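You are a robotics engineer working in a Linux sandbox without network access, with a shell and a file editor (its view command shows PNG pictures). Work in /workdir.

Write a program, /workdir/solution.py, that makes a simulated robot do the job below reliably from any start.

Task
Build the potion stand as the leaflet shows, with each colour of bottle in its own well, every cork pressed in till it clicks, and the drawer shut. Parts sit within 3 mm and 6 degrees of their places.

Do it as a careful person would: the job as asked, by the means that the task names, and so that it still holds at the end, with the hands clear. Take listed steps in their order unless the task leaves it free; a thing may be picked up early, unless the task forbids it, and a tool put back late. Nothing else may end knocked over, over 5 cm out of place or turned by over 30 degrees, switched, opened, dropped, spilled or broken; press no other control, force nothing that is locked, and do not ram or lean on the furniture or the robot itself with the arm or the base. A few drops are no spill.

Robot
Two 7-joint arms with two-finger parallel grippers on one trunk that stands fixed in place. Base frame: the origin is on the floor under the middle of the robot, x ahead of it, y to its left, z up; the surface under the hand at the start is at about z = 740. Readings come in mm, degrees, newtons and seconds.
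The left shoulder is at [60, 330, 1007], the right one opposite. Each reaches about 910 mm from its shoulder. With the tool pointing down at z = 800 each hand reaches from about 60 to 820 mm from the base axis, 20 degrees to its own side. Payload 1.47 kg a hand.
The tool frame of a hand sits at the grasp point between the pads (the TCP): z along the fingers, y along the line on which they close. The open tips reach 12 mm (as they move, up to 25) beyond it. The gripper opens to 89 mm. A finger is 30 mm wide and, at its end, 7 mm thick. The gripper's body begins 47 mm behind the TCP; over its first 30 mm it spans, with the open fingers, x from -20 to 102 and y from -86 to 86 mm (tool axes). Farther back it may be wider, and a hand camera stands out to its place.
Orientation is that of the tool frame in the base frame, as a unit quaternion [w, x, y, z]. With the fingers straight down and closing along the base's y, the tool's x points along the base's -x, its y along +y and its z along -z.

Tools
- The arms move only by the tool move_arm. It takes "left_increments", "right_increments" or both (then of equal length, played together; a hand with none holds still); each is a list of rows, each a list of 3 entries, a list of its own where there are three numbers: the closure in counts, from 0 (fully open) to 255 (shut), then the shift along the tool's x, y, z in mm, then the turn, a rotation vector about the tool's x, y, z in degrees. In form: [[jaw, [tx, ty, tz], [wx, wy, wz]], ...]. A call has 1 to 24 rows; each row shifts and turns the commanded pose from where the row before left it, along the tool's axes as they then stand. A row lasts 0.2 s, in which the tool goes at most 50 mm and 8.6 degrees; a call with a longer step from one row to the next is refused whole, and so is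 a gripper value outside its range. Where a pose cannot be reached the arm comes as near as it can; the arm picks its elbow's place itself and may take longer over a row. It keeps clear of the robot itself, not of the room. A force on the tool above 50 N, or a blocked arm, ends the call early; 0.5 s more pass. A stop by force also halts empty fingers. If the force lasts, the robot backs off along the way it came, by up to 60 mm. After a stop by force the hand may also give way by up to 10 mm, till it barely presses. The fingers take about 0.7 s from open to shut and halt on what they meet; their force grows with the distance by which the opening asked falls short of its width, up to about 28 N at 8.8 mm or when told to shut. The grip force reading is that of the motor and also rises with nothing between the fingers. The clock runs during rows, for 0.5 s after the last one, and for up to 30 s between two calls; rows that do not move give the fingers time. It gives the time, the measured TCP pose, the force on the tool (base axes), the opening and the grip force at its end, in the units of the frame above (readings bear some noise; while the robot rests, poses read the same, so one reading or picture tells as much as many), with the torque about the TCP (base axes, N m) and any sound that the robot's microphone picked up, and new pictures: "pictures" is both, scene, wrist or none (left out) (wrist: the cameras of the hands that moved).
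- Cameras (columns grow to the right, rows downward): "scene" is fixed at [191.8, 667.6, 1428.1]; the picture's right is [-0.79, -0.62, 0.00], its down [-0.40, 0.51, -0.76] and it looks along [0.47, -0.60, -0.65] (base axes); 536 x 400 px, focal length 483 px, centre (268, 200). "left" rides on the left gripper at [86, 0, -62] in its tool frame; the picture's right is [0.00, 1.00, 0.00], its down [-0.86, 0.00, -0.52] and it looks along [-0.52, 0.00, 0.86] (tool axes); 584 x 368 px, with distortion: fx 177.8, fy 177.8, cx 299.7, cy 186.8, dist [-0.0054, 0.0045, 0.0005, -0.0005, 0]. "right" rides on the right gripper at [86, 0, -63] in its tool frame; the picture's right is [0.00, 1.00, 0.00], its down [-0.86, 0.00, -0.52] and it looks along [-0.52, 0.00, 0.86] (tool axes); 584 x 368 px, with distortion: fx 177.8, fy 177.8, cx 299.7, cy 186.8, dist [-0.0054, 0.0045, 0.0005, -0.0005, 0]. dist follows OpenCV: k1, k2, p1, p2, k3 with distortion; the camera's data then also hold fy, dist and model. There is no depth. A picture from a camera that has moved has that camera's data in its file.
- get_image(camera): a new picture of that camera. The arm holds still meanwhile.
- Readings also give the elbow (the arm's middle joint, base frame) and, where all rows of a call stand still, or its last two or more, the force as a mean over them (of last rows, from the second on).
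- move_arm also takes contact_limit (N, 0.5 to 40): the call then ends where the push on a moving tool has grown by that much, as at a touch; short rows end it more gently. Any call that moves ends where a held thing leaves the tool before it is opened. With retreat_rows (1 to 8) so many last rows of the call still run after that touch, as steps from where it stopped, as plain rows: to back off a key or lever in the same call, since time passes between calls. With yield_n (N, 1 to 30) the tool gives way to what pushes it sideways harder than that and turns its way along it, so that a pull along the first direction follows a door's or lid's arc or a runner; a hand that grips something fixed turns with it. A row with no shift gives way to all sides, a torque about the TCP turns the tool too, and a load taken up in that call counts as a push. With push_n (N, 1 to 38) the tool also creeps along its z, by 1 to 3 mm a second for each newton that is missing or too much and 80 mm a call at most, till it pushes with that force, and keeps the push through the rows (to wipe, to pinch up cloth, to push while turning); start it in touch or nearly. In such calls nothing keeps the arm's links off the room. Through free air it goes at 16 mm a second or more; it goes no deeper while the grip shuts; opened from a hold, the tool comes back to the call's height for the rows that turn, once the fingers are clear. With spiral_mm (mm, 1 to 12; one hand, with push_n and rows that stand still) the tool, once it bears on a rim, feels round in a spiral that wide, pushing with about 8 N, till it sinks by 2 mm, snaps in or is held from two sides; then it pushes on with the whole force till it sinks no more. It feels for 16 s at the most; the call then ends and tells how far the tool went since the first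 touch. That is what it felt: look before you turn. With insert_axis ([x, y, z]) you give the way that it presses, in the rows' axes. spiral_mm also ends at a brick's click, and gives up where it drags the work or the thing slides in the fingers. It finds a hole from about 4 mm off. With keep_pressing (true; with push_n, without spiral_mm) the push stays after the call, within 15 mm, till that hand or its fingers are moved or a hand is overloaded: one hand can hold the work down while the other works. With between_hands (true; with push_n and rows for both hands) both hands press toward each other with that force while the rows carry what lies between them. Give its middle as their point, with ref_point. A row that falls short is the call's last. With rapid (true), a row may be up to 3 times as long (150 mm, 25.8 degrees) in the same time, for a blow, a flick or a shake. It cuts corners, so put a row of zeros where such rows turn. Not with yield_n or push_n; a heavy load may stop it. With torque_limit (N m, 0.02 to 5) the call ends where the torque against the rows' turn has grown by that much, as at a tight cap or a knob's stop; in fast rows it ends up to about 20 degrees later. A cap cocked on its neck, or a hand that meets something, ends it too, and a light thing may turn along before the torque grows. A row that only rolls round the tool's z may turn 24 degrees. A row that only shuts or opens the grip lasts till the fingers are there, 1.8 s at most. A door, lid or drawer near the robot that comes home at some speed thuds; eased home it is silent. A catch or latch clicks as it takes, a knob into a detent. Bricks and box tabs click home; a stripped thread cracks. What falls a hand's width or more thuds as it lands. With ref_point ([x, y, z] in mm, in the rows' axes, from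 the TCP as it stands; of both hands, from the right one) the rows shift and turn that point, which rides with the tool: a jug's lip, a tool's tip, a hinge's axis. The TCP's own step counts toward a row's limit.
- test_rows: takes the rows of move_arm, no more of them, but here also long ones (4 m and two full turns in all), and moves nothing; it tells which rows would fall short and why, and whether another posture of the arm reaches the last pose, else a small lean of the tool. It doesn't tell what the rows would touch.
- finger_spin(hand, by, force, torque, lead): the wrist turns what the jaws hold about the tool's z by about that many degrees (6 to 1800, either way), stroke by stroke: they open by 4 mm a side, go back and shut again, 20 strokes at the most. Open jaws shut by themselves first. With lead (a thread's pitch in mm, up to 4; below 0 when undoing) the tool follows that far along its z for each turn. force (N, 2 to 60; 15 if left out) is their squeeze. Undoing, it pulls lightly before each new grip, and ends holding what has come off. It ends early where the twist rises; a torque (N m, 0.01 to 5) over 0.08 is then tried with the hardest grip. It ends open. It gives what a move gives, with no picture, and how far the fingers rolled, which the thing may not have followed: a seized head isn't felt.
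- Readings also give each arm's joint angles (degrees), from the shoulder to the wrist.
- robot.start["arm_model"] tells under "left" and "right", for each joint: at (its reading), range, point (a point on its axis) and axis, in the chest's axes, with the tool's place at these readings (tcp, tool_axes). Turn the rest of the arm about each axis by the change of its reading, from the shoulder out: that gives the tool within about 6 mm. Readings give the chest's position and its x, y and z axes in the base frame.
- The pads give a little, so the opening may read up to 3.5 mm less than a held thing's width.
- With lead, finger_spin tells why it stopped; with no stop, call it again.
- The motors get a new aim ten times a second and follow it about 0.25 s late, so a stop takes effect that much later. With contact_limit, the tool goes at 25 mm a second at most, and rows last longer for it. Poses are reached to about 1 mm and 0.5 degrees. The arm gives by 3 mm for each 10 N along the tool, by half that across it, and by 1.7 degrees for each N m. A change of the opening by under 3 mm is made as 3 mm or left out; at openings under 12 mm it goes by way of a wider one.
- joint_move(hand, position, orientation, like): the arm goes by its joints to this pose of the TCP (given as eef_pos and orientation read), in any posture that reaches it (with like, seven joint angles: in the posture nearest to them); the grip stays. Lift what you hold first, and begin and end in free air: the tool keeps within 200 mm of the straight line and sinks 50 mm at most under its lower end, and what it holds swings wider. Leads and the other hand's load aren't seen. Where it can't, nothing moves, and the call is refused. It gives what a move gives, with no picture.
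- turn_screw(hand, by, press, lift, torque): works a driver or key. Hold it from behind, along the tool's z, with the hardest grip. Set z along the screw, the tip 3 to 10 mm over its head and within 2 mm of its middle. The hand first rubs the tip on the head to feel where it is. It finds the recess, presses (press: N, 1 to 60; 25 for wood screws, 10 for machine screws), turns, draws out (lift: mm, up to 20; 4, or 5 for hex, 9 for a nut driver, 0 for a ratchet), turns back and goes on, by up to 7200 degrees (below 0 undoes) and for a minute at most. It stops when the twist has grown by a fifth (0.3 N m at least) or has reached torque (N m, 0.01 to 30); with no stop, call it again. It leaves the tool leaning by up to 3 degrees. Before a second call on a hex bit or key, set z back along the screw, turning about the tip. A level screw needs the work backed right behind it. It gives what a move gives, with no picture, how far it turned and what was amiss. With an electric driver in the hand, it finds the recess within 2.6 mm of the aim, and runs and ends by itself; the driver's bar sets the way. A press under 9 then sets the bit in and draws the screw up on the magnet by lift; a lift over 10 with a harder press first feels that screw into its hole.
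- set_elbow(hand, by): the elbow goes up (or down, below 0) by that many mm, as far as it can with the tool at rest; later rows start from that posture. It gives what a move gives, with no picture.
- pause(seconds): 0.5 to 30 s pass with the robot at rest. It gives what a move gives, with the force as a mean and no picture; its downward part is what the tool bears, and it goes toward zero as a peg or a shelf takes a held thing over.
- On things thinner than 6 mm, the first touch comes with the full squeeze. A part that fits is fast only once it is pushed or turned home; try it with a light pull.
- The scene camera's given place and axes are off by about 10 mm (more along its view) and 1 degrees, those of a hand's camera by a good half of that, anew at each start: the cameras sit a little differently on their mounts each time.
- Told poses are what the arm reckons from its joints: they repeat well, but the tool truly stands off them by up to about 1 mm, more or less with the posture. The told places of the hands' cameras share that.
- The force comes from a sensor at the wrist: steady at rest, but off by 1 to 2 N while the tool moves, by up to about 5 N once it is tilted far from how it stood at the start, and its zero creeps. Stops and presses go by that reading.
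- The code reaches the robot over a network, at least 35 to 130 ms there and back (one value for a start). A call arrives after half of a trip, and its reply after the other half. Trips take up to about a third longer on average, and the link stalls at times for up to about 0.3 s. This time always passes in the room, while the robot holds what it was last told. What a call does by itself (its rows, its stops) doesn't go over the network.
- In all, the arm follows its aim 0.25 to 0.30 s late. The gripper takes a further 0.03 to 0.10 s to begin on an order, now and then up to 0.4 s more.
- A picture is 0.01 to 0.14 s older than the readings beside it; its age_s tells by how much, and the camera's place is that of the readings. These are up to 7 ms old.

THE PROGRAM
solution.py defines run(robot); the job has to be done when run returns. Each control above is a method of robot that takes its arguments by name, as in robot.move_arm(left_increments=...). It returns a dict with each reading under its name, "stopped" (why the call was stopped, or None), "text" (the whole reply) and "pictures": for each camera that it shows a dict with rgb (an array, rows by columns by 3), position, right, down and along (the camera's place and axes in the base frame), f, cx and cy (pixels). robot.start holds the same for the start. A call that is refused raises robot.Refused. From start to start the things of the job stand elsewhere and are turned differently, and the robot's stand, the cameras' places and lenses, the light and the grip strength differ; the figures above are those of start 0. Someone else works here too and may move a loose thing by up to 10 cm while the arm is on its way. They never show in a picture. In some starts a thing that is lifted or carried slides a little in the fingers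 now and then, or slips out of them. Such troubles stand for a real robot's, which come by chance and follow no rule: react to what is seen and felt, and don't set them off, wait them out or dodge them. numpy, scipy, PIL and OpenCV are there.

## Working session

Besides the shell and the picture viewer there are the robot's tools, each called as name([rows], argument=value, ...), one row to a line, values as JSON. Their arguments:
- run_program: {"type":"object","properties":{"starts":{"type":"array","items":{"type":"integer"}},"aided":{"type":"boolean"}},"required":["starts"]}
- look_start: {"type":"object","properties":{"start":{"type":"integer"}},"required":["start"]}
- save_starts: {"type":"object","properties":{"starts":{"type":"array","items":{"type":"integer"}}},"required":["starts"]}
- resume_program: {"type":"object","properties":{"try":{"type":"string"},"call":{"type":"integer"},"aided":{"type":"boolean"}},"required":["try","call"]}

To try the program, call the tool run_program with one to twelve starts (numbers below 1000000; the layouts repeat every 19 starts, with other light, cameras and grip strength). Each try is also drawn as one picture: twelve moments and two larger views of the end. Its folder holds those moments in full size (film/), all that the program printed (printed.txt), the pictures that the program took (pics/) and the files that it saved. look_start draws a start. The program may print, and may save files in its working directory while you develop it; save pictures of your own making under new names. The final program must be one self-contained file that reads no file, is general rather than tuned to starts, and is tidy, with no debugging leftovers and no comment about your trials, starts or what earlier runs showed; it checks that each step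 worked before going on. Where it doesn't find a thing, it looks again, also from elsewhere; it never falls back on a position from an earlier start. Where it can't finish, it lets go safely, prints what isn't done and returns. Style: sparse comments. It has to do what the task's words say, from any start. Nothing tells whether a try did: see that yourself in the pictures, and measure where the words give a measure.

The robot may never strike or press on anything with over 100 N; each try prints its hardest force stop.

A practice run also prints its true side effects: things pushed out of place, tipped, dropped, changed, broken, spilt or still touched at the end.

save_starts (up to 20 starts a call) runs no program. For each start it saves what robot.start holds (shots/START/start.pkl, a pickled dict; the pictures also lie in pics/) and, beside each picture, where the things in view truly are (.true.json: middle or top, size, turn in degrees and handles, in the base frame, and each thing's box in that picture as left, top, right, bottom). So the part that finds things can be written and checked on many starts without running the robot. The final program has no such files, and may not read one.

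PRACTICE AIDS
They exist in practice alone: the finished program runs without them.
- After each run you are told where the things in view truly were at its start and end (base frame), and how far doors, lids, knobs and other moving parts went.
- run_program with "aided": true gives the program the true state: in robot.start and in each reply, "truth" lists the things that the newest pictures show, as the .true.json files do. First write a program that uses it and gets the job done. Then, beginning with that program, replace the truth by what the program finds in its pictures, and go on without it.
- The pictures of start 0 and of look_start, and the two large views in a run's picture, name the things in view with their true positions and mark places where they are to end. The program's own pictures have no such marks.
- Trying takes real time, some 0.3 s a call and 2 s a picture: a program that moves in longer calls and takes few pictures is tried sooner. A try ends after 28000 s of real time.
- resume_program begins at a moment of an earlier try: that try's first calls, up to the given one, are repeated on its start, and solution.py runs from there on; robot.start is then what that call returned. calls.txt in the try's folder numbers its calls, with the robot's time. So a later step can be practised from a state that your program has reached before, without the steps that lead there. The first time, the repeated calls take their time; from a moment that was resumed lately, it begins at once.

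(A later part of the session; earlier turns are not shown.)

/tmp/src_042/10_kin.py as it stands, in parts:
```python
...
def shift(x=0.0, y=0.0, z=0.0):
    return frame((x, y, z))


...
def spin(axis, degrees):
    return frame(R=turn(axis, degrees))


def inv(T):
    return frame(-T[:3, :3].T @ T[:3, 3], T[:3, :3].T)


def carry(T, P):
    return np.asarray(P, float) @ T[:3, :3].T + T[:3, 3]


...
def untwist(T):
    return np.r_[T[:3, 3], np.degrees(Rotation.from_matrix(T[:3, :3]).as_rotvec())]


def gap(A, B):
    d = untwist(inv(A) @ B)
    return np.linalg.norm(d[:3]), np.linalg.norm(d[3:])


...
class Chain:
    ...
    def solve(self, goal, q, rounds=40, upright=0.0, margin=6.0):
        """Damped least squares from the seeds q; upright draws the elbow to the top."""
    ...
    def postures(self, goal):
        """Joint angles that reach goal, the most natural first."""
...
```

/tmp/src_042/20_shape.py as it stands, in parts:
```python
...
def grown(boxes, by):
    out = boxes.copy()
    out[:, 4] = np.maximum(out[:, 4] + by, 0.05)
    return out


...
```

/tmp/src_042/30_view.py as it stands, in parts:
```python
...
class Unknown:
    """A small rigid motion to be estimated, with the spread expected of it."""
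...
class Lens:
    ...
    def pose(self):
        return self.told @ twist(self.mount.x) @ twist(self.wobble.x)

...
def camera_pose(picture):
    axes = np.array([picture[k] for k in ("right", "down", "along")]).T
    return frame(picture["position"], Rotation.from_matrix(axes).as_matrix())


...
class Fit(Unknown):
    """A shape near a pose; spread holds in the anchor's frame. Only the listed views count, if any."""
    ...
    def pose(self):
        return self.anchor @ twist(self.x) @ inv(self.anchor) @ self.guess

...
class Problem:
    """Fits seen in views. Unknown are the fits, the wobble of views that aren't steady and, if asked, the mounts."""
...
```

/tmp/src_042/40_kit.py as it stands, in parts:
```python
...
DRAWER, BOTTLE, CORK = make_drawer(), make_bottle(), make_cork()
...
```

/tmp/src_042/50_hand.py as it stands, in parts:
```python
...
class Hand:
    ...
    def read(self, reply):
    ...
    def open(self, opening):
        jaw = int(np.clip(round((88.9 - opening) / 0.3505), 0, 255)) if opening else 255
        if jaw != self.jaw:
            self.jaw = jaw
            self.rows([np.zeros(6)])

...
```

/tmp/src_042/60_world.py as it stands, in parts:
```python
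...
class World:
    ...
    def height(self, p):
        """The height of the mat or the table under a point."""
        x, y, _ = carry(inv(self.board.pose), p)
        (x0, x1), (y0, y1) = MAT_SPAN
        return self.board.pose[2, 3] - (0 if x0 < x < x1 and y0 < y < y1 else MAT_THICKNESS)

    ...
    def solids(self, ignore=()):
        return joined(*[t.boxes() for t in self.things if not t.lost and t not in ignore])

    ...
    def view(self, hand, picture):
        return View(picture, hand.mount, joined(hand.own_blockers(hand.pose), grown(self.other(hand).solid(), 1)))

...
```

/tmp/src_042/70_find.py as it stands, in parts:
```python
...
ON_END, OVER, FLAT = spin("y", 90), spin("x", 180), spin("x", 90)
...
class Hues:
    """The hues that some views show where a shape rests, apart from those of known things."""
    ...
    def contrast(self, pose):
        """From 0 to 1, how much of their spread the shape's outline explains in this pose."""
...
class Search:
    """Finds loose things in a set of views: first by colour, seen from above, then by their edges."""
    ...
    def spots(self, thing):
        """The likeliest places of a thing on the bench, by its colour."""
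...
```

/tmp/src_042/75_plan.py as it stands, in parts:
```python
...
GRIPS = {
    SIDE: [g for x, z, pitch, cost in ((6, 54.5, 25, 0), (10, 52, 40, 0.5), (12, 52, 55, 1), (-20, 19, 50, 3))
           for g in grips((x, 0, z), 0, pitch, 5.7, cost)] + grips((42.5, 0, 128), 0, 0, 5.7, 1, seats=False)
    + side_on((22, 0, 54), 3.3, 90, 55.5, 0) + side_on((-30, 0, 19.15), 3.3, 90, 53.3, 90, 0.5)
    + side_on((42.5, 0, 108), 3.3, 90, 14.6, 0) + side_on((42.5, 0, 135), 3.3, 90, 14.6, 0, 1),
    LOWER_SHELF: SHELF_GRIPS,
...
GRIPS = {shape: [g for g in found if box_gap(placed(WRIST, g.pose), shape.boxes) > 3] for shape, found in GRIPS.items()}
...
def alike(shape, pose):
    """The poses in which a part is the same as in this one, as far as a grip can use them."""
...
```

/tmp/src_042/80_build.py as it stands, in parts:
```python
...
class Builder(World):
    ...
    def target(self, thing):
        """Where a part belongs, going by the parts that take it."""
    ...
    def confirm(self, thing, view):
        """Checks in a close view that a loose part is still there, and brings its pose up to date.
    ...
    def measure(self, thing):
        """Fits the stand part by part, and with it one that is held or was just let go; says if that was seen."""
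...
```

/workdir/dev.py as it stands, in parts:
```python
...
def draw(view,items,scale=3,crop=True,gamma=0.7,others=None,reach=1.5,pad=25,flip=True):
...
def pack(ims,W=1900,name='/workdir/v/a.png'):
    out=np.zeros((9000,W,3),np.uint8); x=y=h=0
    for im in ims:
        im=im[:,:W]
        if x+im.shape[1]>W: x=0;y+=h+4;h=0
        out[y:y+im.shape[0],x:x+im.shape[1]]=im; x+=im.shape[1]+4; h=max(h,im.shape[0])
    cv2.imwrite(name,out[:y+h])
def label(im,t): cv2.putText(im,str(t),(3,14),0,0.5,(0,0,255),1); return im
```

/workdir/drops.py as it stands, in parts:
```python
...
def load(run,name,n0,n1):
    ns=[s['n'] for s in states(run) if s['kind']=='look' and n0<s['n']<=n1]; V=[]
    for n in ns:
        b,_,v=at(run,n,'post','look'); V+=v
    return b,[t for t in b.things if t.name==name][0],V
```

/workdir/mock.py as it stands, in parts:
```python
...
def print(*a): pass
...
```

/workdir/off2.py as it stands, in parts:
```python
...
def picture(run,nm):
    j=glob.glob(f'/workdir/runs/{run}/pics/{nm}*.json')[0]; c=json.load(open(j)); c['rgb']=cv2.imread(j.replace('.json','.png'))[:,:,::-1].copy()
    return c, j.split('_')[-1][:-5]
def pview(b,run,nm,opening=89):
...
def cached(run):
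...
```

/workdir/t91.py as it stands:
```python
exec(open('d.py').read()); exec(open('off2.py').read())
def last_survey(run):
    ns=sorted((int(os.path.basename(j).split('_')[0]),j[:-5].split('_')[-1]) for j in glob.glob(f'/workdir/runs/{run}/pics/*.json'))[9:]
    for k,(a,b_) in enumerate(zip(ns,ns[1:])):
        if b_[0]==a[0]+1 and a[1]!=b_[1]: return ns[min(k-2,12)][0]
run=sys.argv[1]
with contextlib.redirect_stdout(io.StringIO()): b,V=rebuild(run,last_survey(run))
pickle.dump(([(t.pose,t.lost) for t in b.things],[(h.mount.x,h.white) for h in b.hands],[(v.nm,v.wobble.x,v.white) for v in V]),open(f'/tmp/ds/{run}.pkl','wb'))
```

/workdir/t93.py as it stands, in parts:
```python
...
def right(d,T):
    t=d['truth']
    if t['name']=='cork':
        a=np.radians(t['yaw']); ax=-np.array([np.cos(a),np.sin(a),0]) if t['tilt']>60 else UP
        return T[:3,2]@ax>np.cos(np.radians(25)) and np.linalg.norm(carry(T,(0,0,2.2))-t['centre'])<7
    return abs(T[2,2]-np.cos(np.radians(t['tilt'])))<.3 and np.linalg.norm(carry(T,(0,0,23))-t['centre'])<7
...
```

View /workdir/v/m.png

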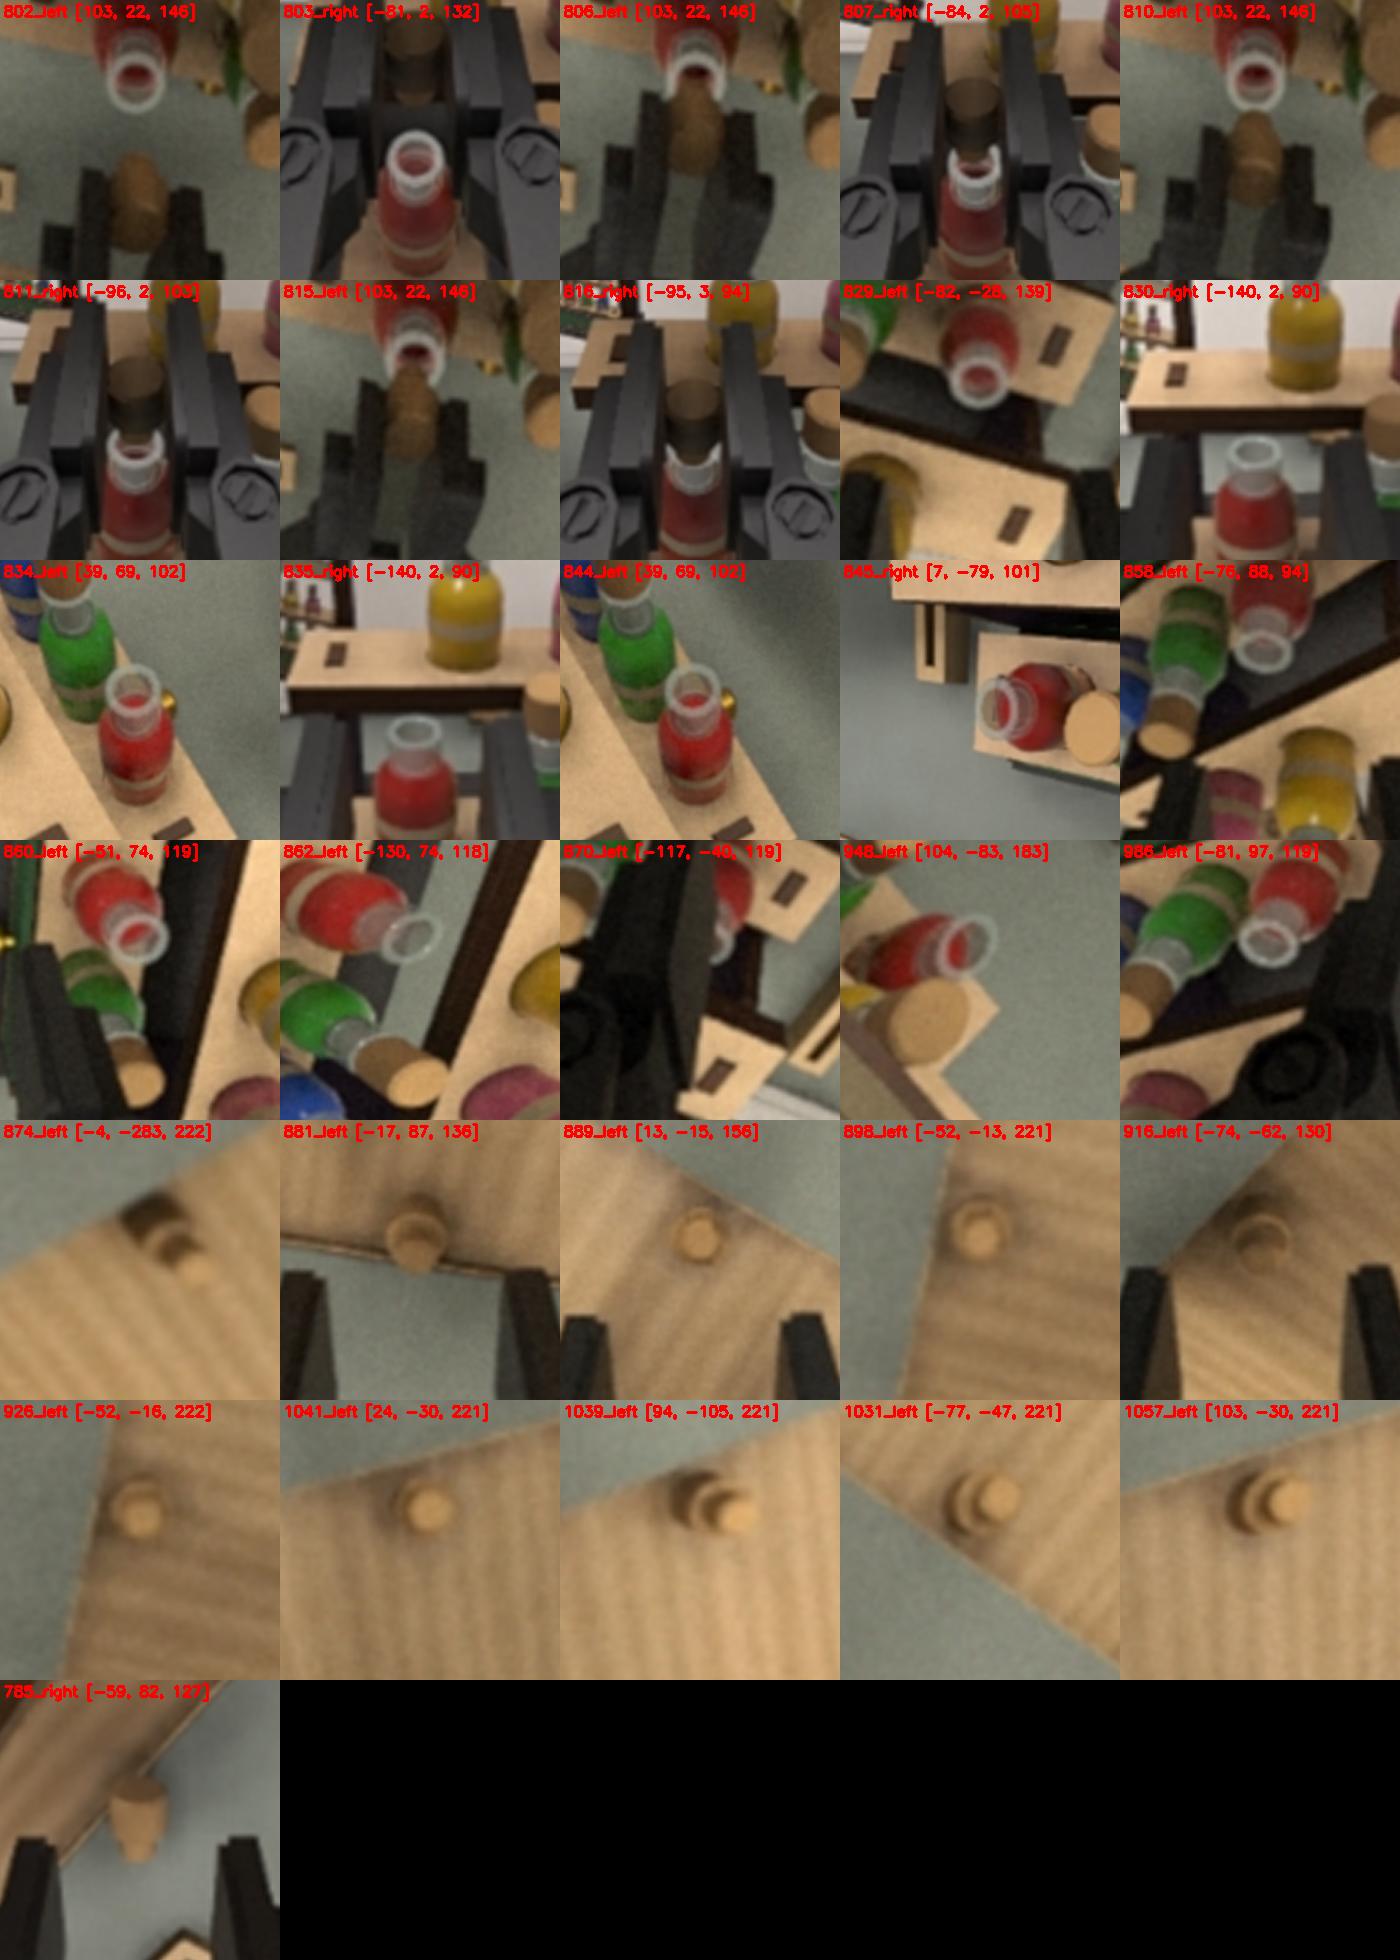

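```bash
cd /workdir && OMP_NUM_THREADS=1 python t91.py 047_start119 && cat > t104.py <<'EOF'
exec(open('d.py').read()); exec(open('off2.py').read()); run='047_start119'
b,V=cached(run); ims=[]
for c in b.corks: print(c.lost,None if c.lost else (c.pose[:3,3],c.pose[:3,2]))
print(b.board.pose[:3,3], carry(inv(b.board.pose),(578,442,750)))
c=min(b.corks,key=lambda c:1e9 if c.lost else np.linalg.norm(c.pose[:3,3]-(578,442,750))); T0=c.pose
for t in b.bottles+[k for k in b.corks if k is not c]: t.lost=True
true=shift(578,442,752.5)@OVER
for nm in '881','889','916':
  for T in (T0,true)[nm!='881':]:
    v=pview(b,run,nm,30.6); others=grown(b.solids([c]),1)
    fit=Fit(CORK,T,[1.5,1.5,.4,.5,.5,3]); v.wobble=Unknown([.3,.3,.3,.05,.05,.05]); Problem([v],[fit],others).solve()
    p=np.array([578,442,b.height((578,442,0))]); new=Search(b,[v],p,10).fit(c,p); H=Hues([v],CORK,p,others)
    for k in fit,new:
        print(nm,k.pose[:3,3],k.pose[:3,2],round(k.support,2),round(k.seen),round(H.contrast(k.pose),2)); ims.append(label(draw(v,[(CORK,k.pose)],7,pad=14,flip=False),f'{nm} {k.support:.2f}'))
for names in ('898','900'),('926','929'),('1031','1039','1041','1057'):
    vs=[pview(b,run,n,30.6) for n in names]; c.lost=True; S=Search(b,vs,(578,442,0),140)
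    print(names,[(round(float(h),2),q) for h,q in S.spots(c)][:4])
    q=min((q for _,q in S.spots(c)),key=lambda q:np.linalg.norm(q-p),default=p); k=S.fit(c,q); print('   ',k.pose[:3,3],k.pose[:3,2],round(k.support,2),round(k.seen))
    ims+=[label(draw(v,[(CORK,k.pose)],7,pad=14,flip=False),f'{v.nm} {k.support:.2f}') for v in k.views]
pack(ims,1600)
EOF
python t104.py
```

```text
 False (array([496.72, 247.24, 753.09]), array([ 0.24,  0.97, -0.04]))
 False (array([635.52, 390.8 , 753.46]), array([ 0.99,  0.11, -0.05]))
 False (array([577.65, 442.42, 752.71]), array([ 0.01,  0.05, -1.  ]))
 False (array([339.25, 255.19, 753.35]), array([-0.57,  0.82, -0.04]))
 False (array([327.38, 108.75, 753.03]), array([ 0.95,  0.31, -0.06]))
 [528.36  72.56 746.  ] [ 42.09 370.38   3.9 ]
 881 [577.23 441.88 752.73] [ 0.01  0.05 -1.  ] 0.52 47 0.17
 881 [577.04 442.55 752.64] [ 0.06 -0.06 -1.  ] 0.61 48 0.18
 881 [577.37 441.92 752.54] [ 0.  0. -1.] 0.53 48 0.18
 881 [577.03 442.51 752.64] [ 0.06 -0.06 -1.  ] 0.62 48 0.18
 889 [577.36 442.04 752.49] [-0.  0. -1.] 0.6 50 0.21
 889 [577.44 441.95 752.61] [-0.03  0.03 -1.  ] 0.63 50 0.21
 916 [578.01 441.81 752.47] [-0.  0. -1.] 0.42 47 0.14
 916 [577.9  441.82 752.54] [ 0.03  0.08 -1.  ] 0.52 47 0.14
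 ('898', '900') [(0.54, array([578., 437., 740.]))]
     [577.25 442.02 752.32] [ 0.01  0.   -1.  ] 0.66 74
 ('926', '929') [(0.55, array([578., 437., 740.]))]
     [577.29 442.05 752.34] [ 0.02  0.04 -1.  ] 0.56 73
 ('1031', '1039', '1041', '1057') [(0.63, array([580.5, 439.5, 740. ]))]
     [577.21 441.98 752.09] [-0.05  0.04 -1.  ] 0.62 164
```

View /workdir/v/a.png

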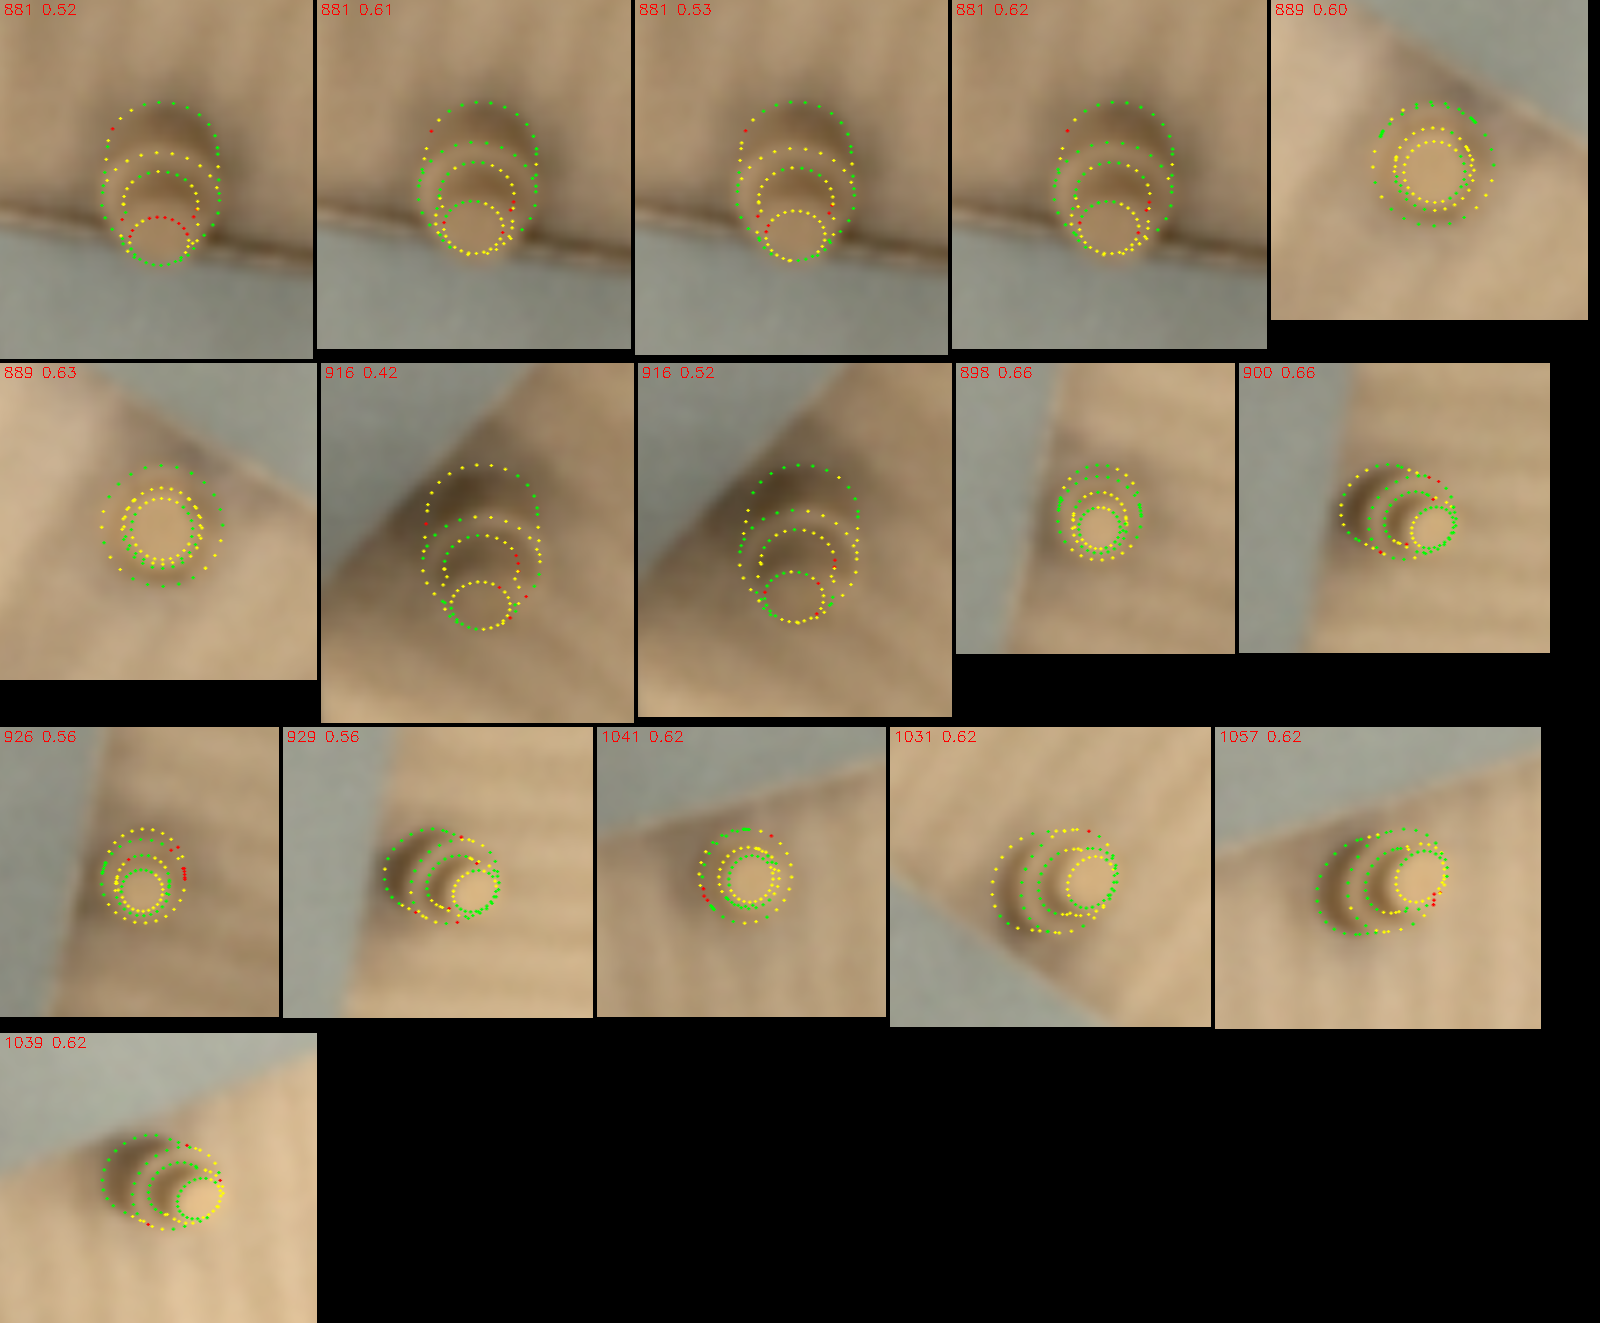

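```bash
cd /workdir && cat >> off2.py <<'EOF'
def pair(b,run,names,openings):
    """Sets both hands as in a pair of pictures and makes b.look return these."""
    P={}
    for nm,o in zip(names,openings):
        c,side=picture(run,nm); h=getattr(b,side); h.pose=h.aimed=camera_pose(c)@inv(h.camera); h.opening=o; P[h]=c
        Q=h.chain.postures(h.pose); h.q=Q[0] if len(Q) else h.q
        if h.load: h.load.pose=h.pose@h.grip
    out=[]
    def look(h):
        v=b.view(h,P[h]); v.white=h.white; out.append(v); return v
    b.look=look
    return out
EOF
cat > t105.py <<'EOF'
exec(open('d.py').read()); exec(open('off2.py').read()); run='047_start119'
b,V=cached(run); ims=[]
c0=min(b.corks,key=lambda c:np.linalg.norm(c.pose[:3,3]-(338,257,753))); T0=c0.pose
b.base.pose=shift(529.6,72,b.base.pose[2,3])@spin('z',-1.2)
for t in b.parts: t.pose,t.placed,t.lost=b.base.pose@t.seat,True,False
c=b.corks[3]; c.placed=False; b.corks[4].placed,b.corks[4].lost=False,True
c.pose=T0; b.confirm(c,pview(b,run,'785',30.6)); H0=b.right.pose
g=[g for g in GRIPS[CORK] if g.cost==2.0]; A=alike(CORK,c.pose)[0]; g=min(g,key=lambda g:gap(A@g.pose,H0)[1])
b.right.load,b.right.grip,b.right.width=c,inv(g.pose),13.6; G0=inv(g.pose)
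for names in ('802','803'),('806','807'),('810','811'),('815','816'):
    vs=pair(b,run,names,(30,13.6)); ok=b.measure(c); nom=b.right.pose@G0
    print(names,ok,'from nominal',(c.pose-nom)[:3,3],untwist(inv(nom)@c.pose)[3:],'to target',(c.pose-b.target(c))[:3,3])
    oth=grown(b.solids([c,b.bottles[3]]),.6)
    ims+=[label(draw(v,[(CORK,T),(BOTTLE,b.bottles[3].pose)],5,pad=8,flip=False,others=oth,gamma=.5),f'{names[0]} {k}') for k,T in (('fit',c.pose),('nominal',nom)) for v in vs]
pack(ims,1300)
EOF
python t105.py
```

```text
confirm 0.67 33 [-0.2  0.4 -0.  -0.1 -0.1  0.8]
  part [56 55 54 35 34 42 34]
measure 0.68 1259 0.57 45 [-0.2 -0.2  0.2  0.  -0.   0.1] [-0.5  0.3 -0.1 -0.  -3.2 -0.5]
 ('802', '803') True from nominal [-1.09 -0.43 -0.64] [-0.48  3.21 -0.04] to target [-0.78  0.   37.2 ]
  part [53 64 64 63 48  0 48]
measure 0.68 1403 0.65 49 [-0.2 -0.2  0.2  0.  -0.   0. ] [-5.   0.2  4.6 -0.  -2.7  0.2]
 ('806', '807') True from nominal [ 2.88 -0.63 -5.63] [-0.31  5.87 -0.06] to target [4.09 0.79 7.57]
  part [50 47 46 39 60 63  0]
measure 0.68 1359 0.52 51 [ 0.1 -0.1  0.2  0.  -0.   0. ] [-0.3  0.   0.1 -0.   0.2  0. ]
 ('810', '811') True from nominal [ 3.42 -0.7  -5.67] [-0.31  5.72 -0.06] to target [-0.12 -0.29 11.73]
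  part [56 64 62 58 54 50  0]
measure 0.69 1380 0.65 44 [-0.  -0.1  0.4  0.   0.   0.1] [-1.   0.1  0.8 -0.   1.4  0.1]
 ('815', '816') True from nominal [ 4.9  -0.77 -6.35] [-0.25  4.32 -0.09] to target [1.44 0.36 2.6 ]
```

View /workdir/v/a.png

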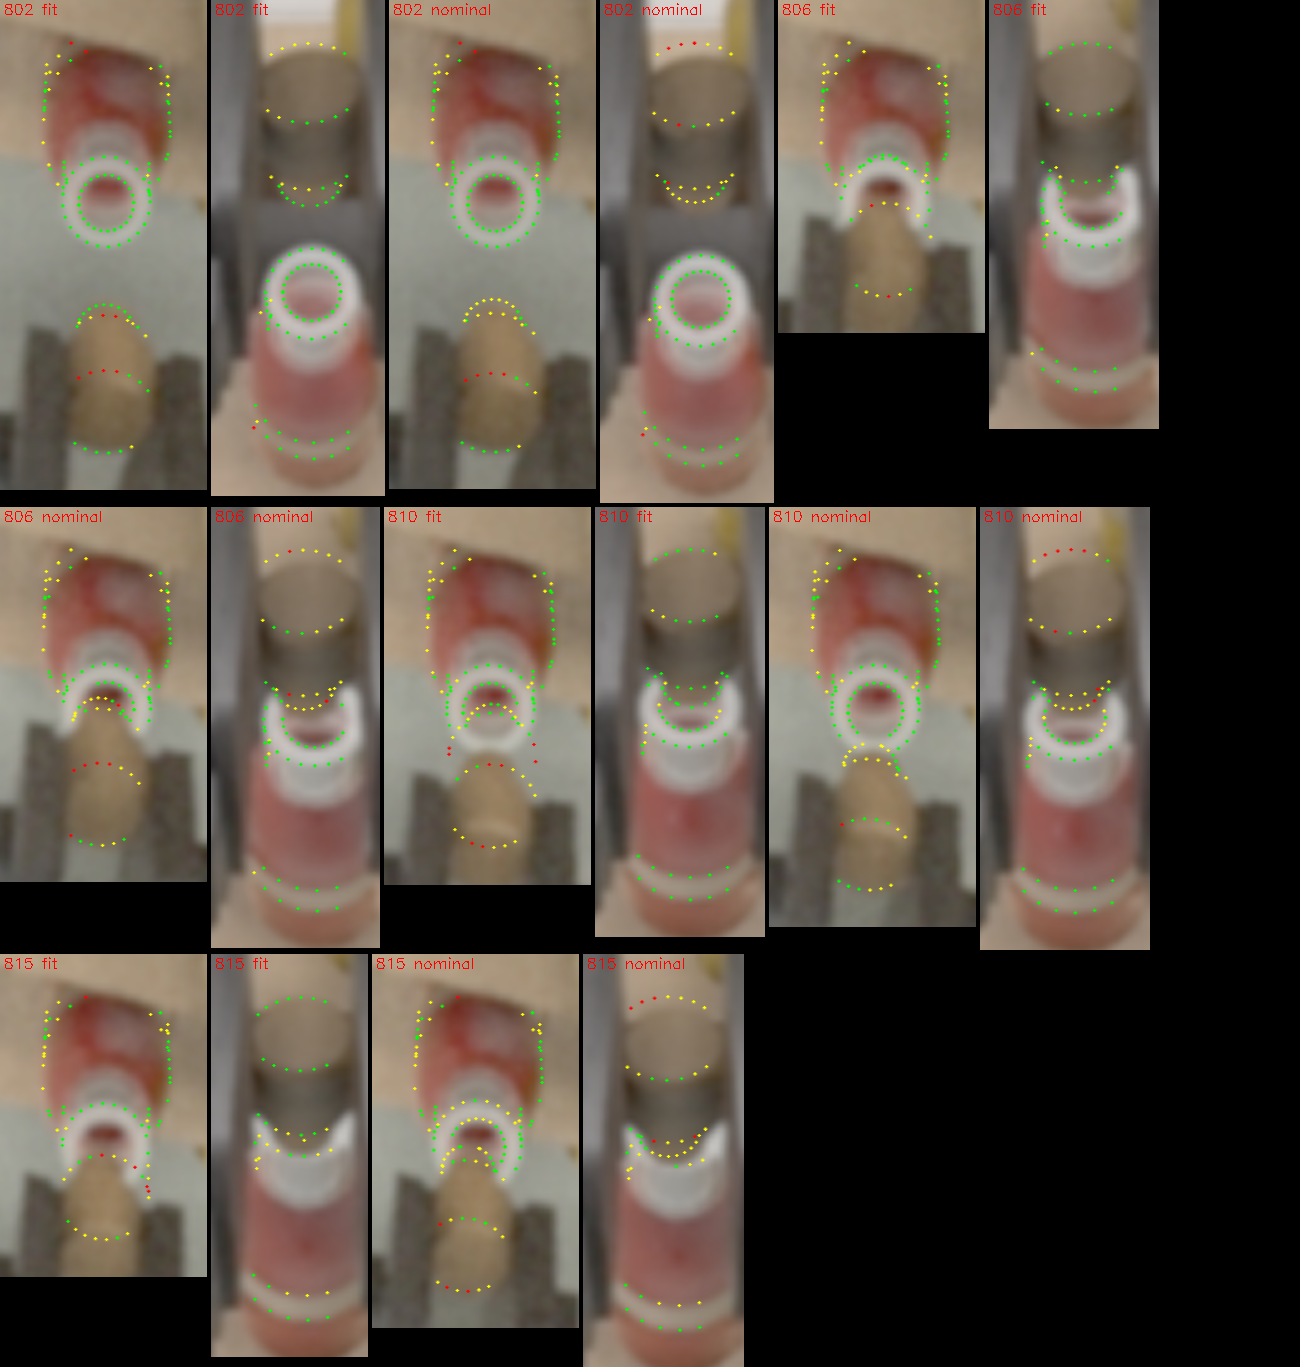

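```bash
cd /workdir && cmp solution.py /tmp/final_042.py && echo same && wc -l src/*.py && ls
```

```text
same
   148 src/10_kin.py
   137 src/20_shape.py
   228 src/30_view.py
   144 src/40_kit.py
   170 src/50_hand.py
   256 src/60_world.py
   228 src/70_find.py
   127 src/72_hunt.py
   197 src/75_plan.py
   715 src/80_build.py
  2350 total
__pycache__
ba.py
cal4.pkl
cal8.pkl
calls.py
d.py
dev.py
devcfg.json
dims.pkl
drops.py
e1.py
e2.py
e3.py
e4.py
e5.py
e6.py
ed.py
f1.py
f2.py
f3.py
f4.py
f5.py
harness.py
hook_off.py
jm.pkl
jm2.pkl
kitp.py
lib0.py
m2.py
m3.py
mk.sh
mock.py
mont.py
o1.txt
o2.txt
off.py
off2.py
pics
raw.py
runs
shots
show.py
solution.py
src
start0
starts.pkl
t1.py
t10.py
t100.py
t101.py
t102.py
t103.py
t104.py
t105.py
t11.py
t12.py
t13.py
t14.py
t15.py
t16.py
t17.py
t18.py
t19.py
t2.py
t20.py
t21.py
t22.py
t23.py
t24.py
t25.py
t26.py
t27.py
t3.py
t30.py
t31.py
t32.py
t33.py
t34.py
t35.py
t36.py
t4.py
t40.py
t41.py
t42.py
t43.py
t44.py
t45.py
t46.py
t47.py
t5.py
t50.py
t51.py
t52.py
t53.py
t54.py
t55.py
t56.py
t57.py
t58.py
t6.py
t60.py
t61.py
t62.py
t63.py
t64.py
t65.py
t66.py
t67.py
t68.py
t69.py
t7.py
t70.py
t71.py
t72.py
t73.py
t74.py
t75.py
t76.py
t77.py
t78.py
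t79.py
t8.py
t80.py
t81.py
t82.py
t83.py
t84.py
t85.py
t86.py
t87.py
t88.py
t89.py
t9.py
t90.py
t91.py
t92.py
t93.py
t94.py
t95.py
t96.py
t97.py
t98.py
t99.py
tr.sh
unused.py
v
x0.py
```

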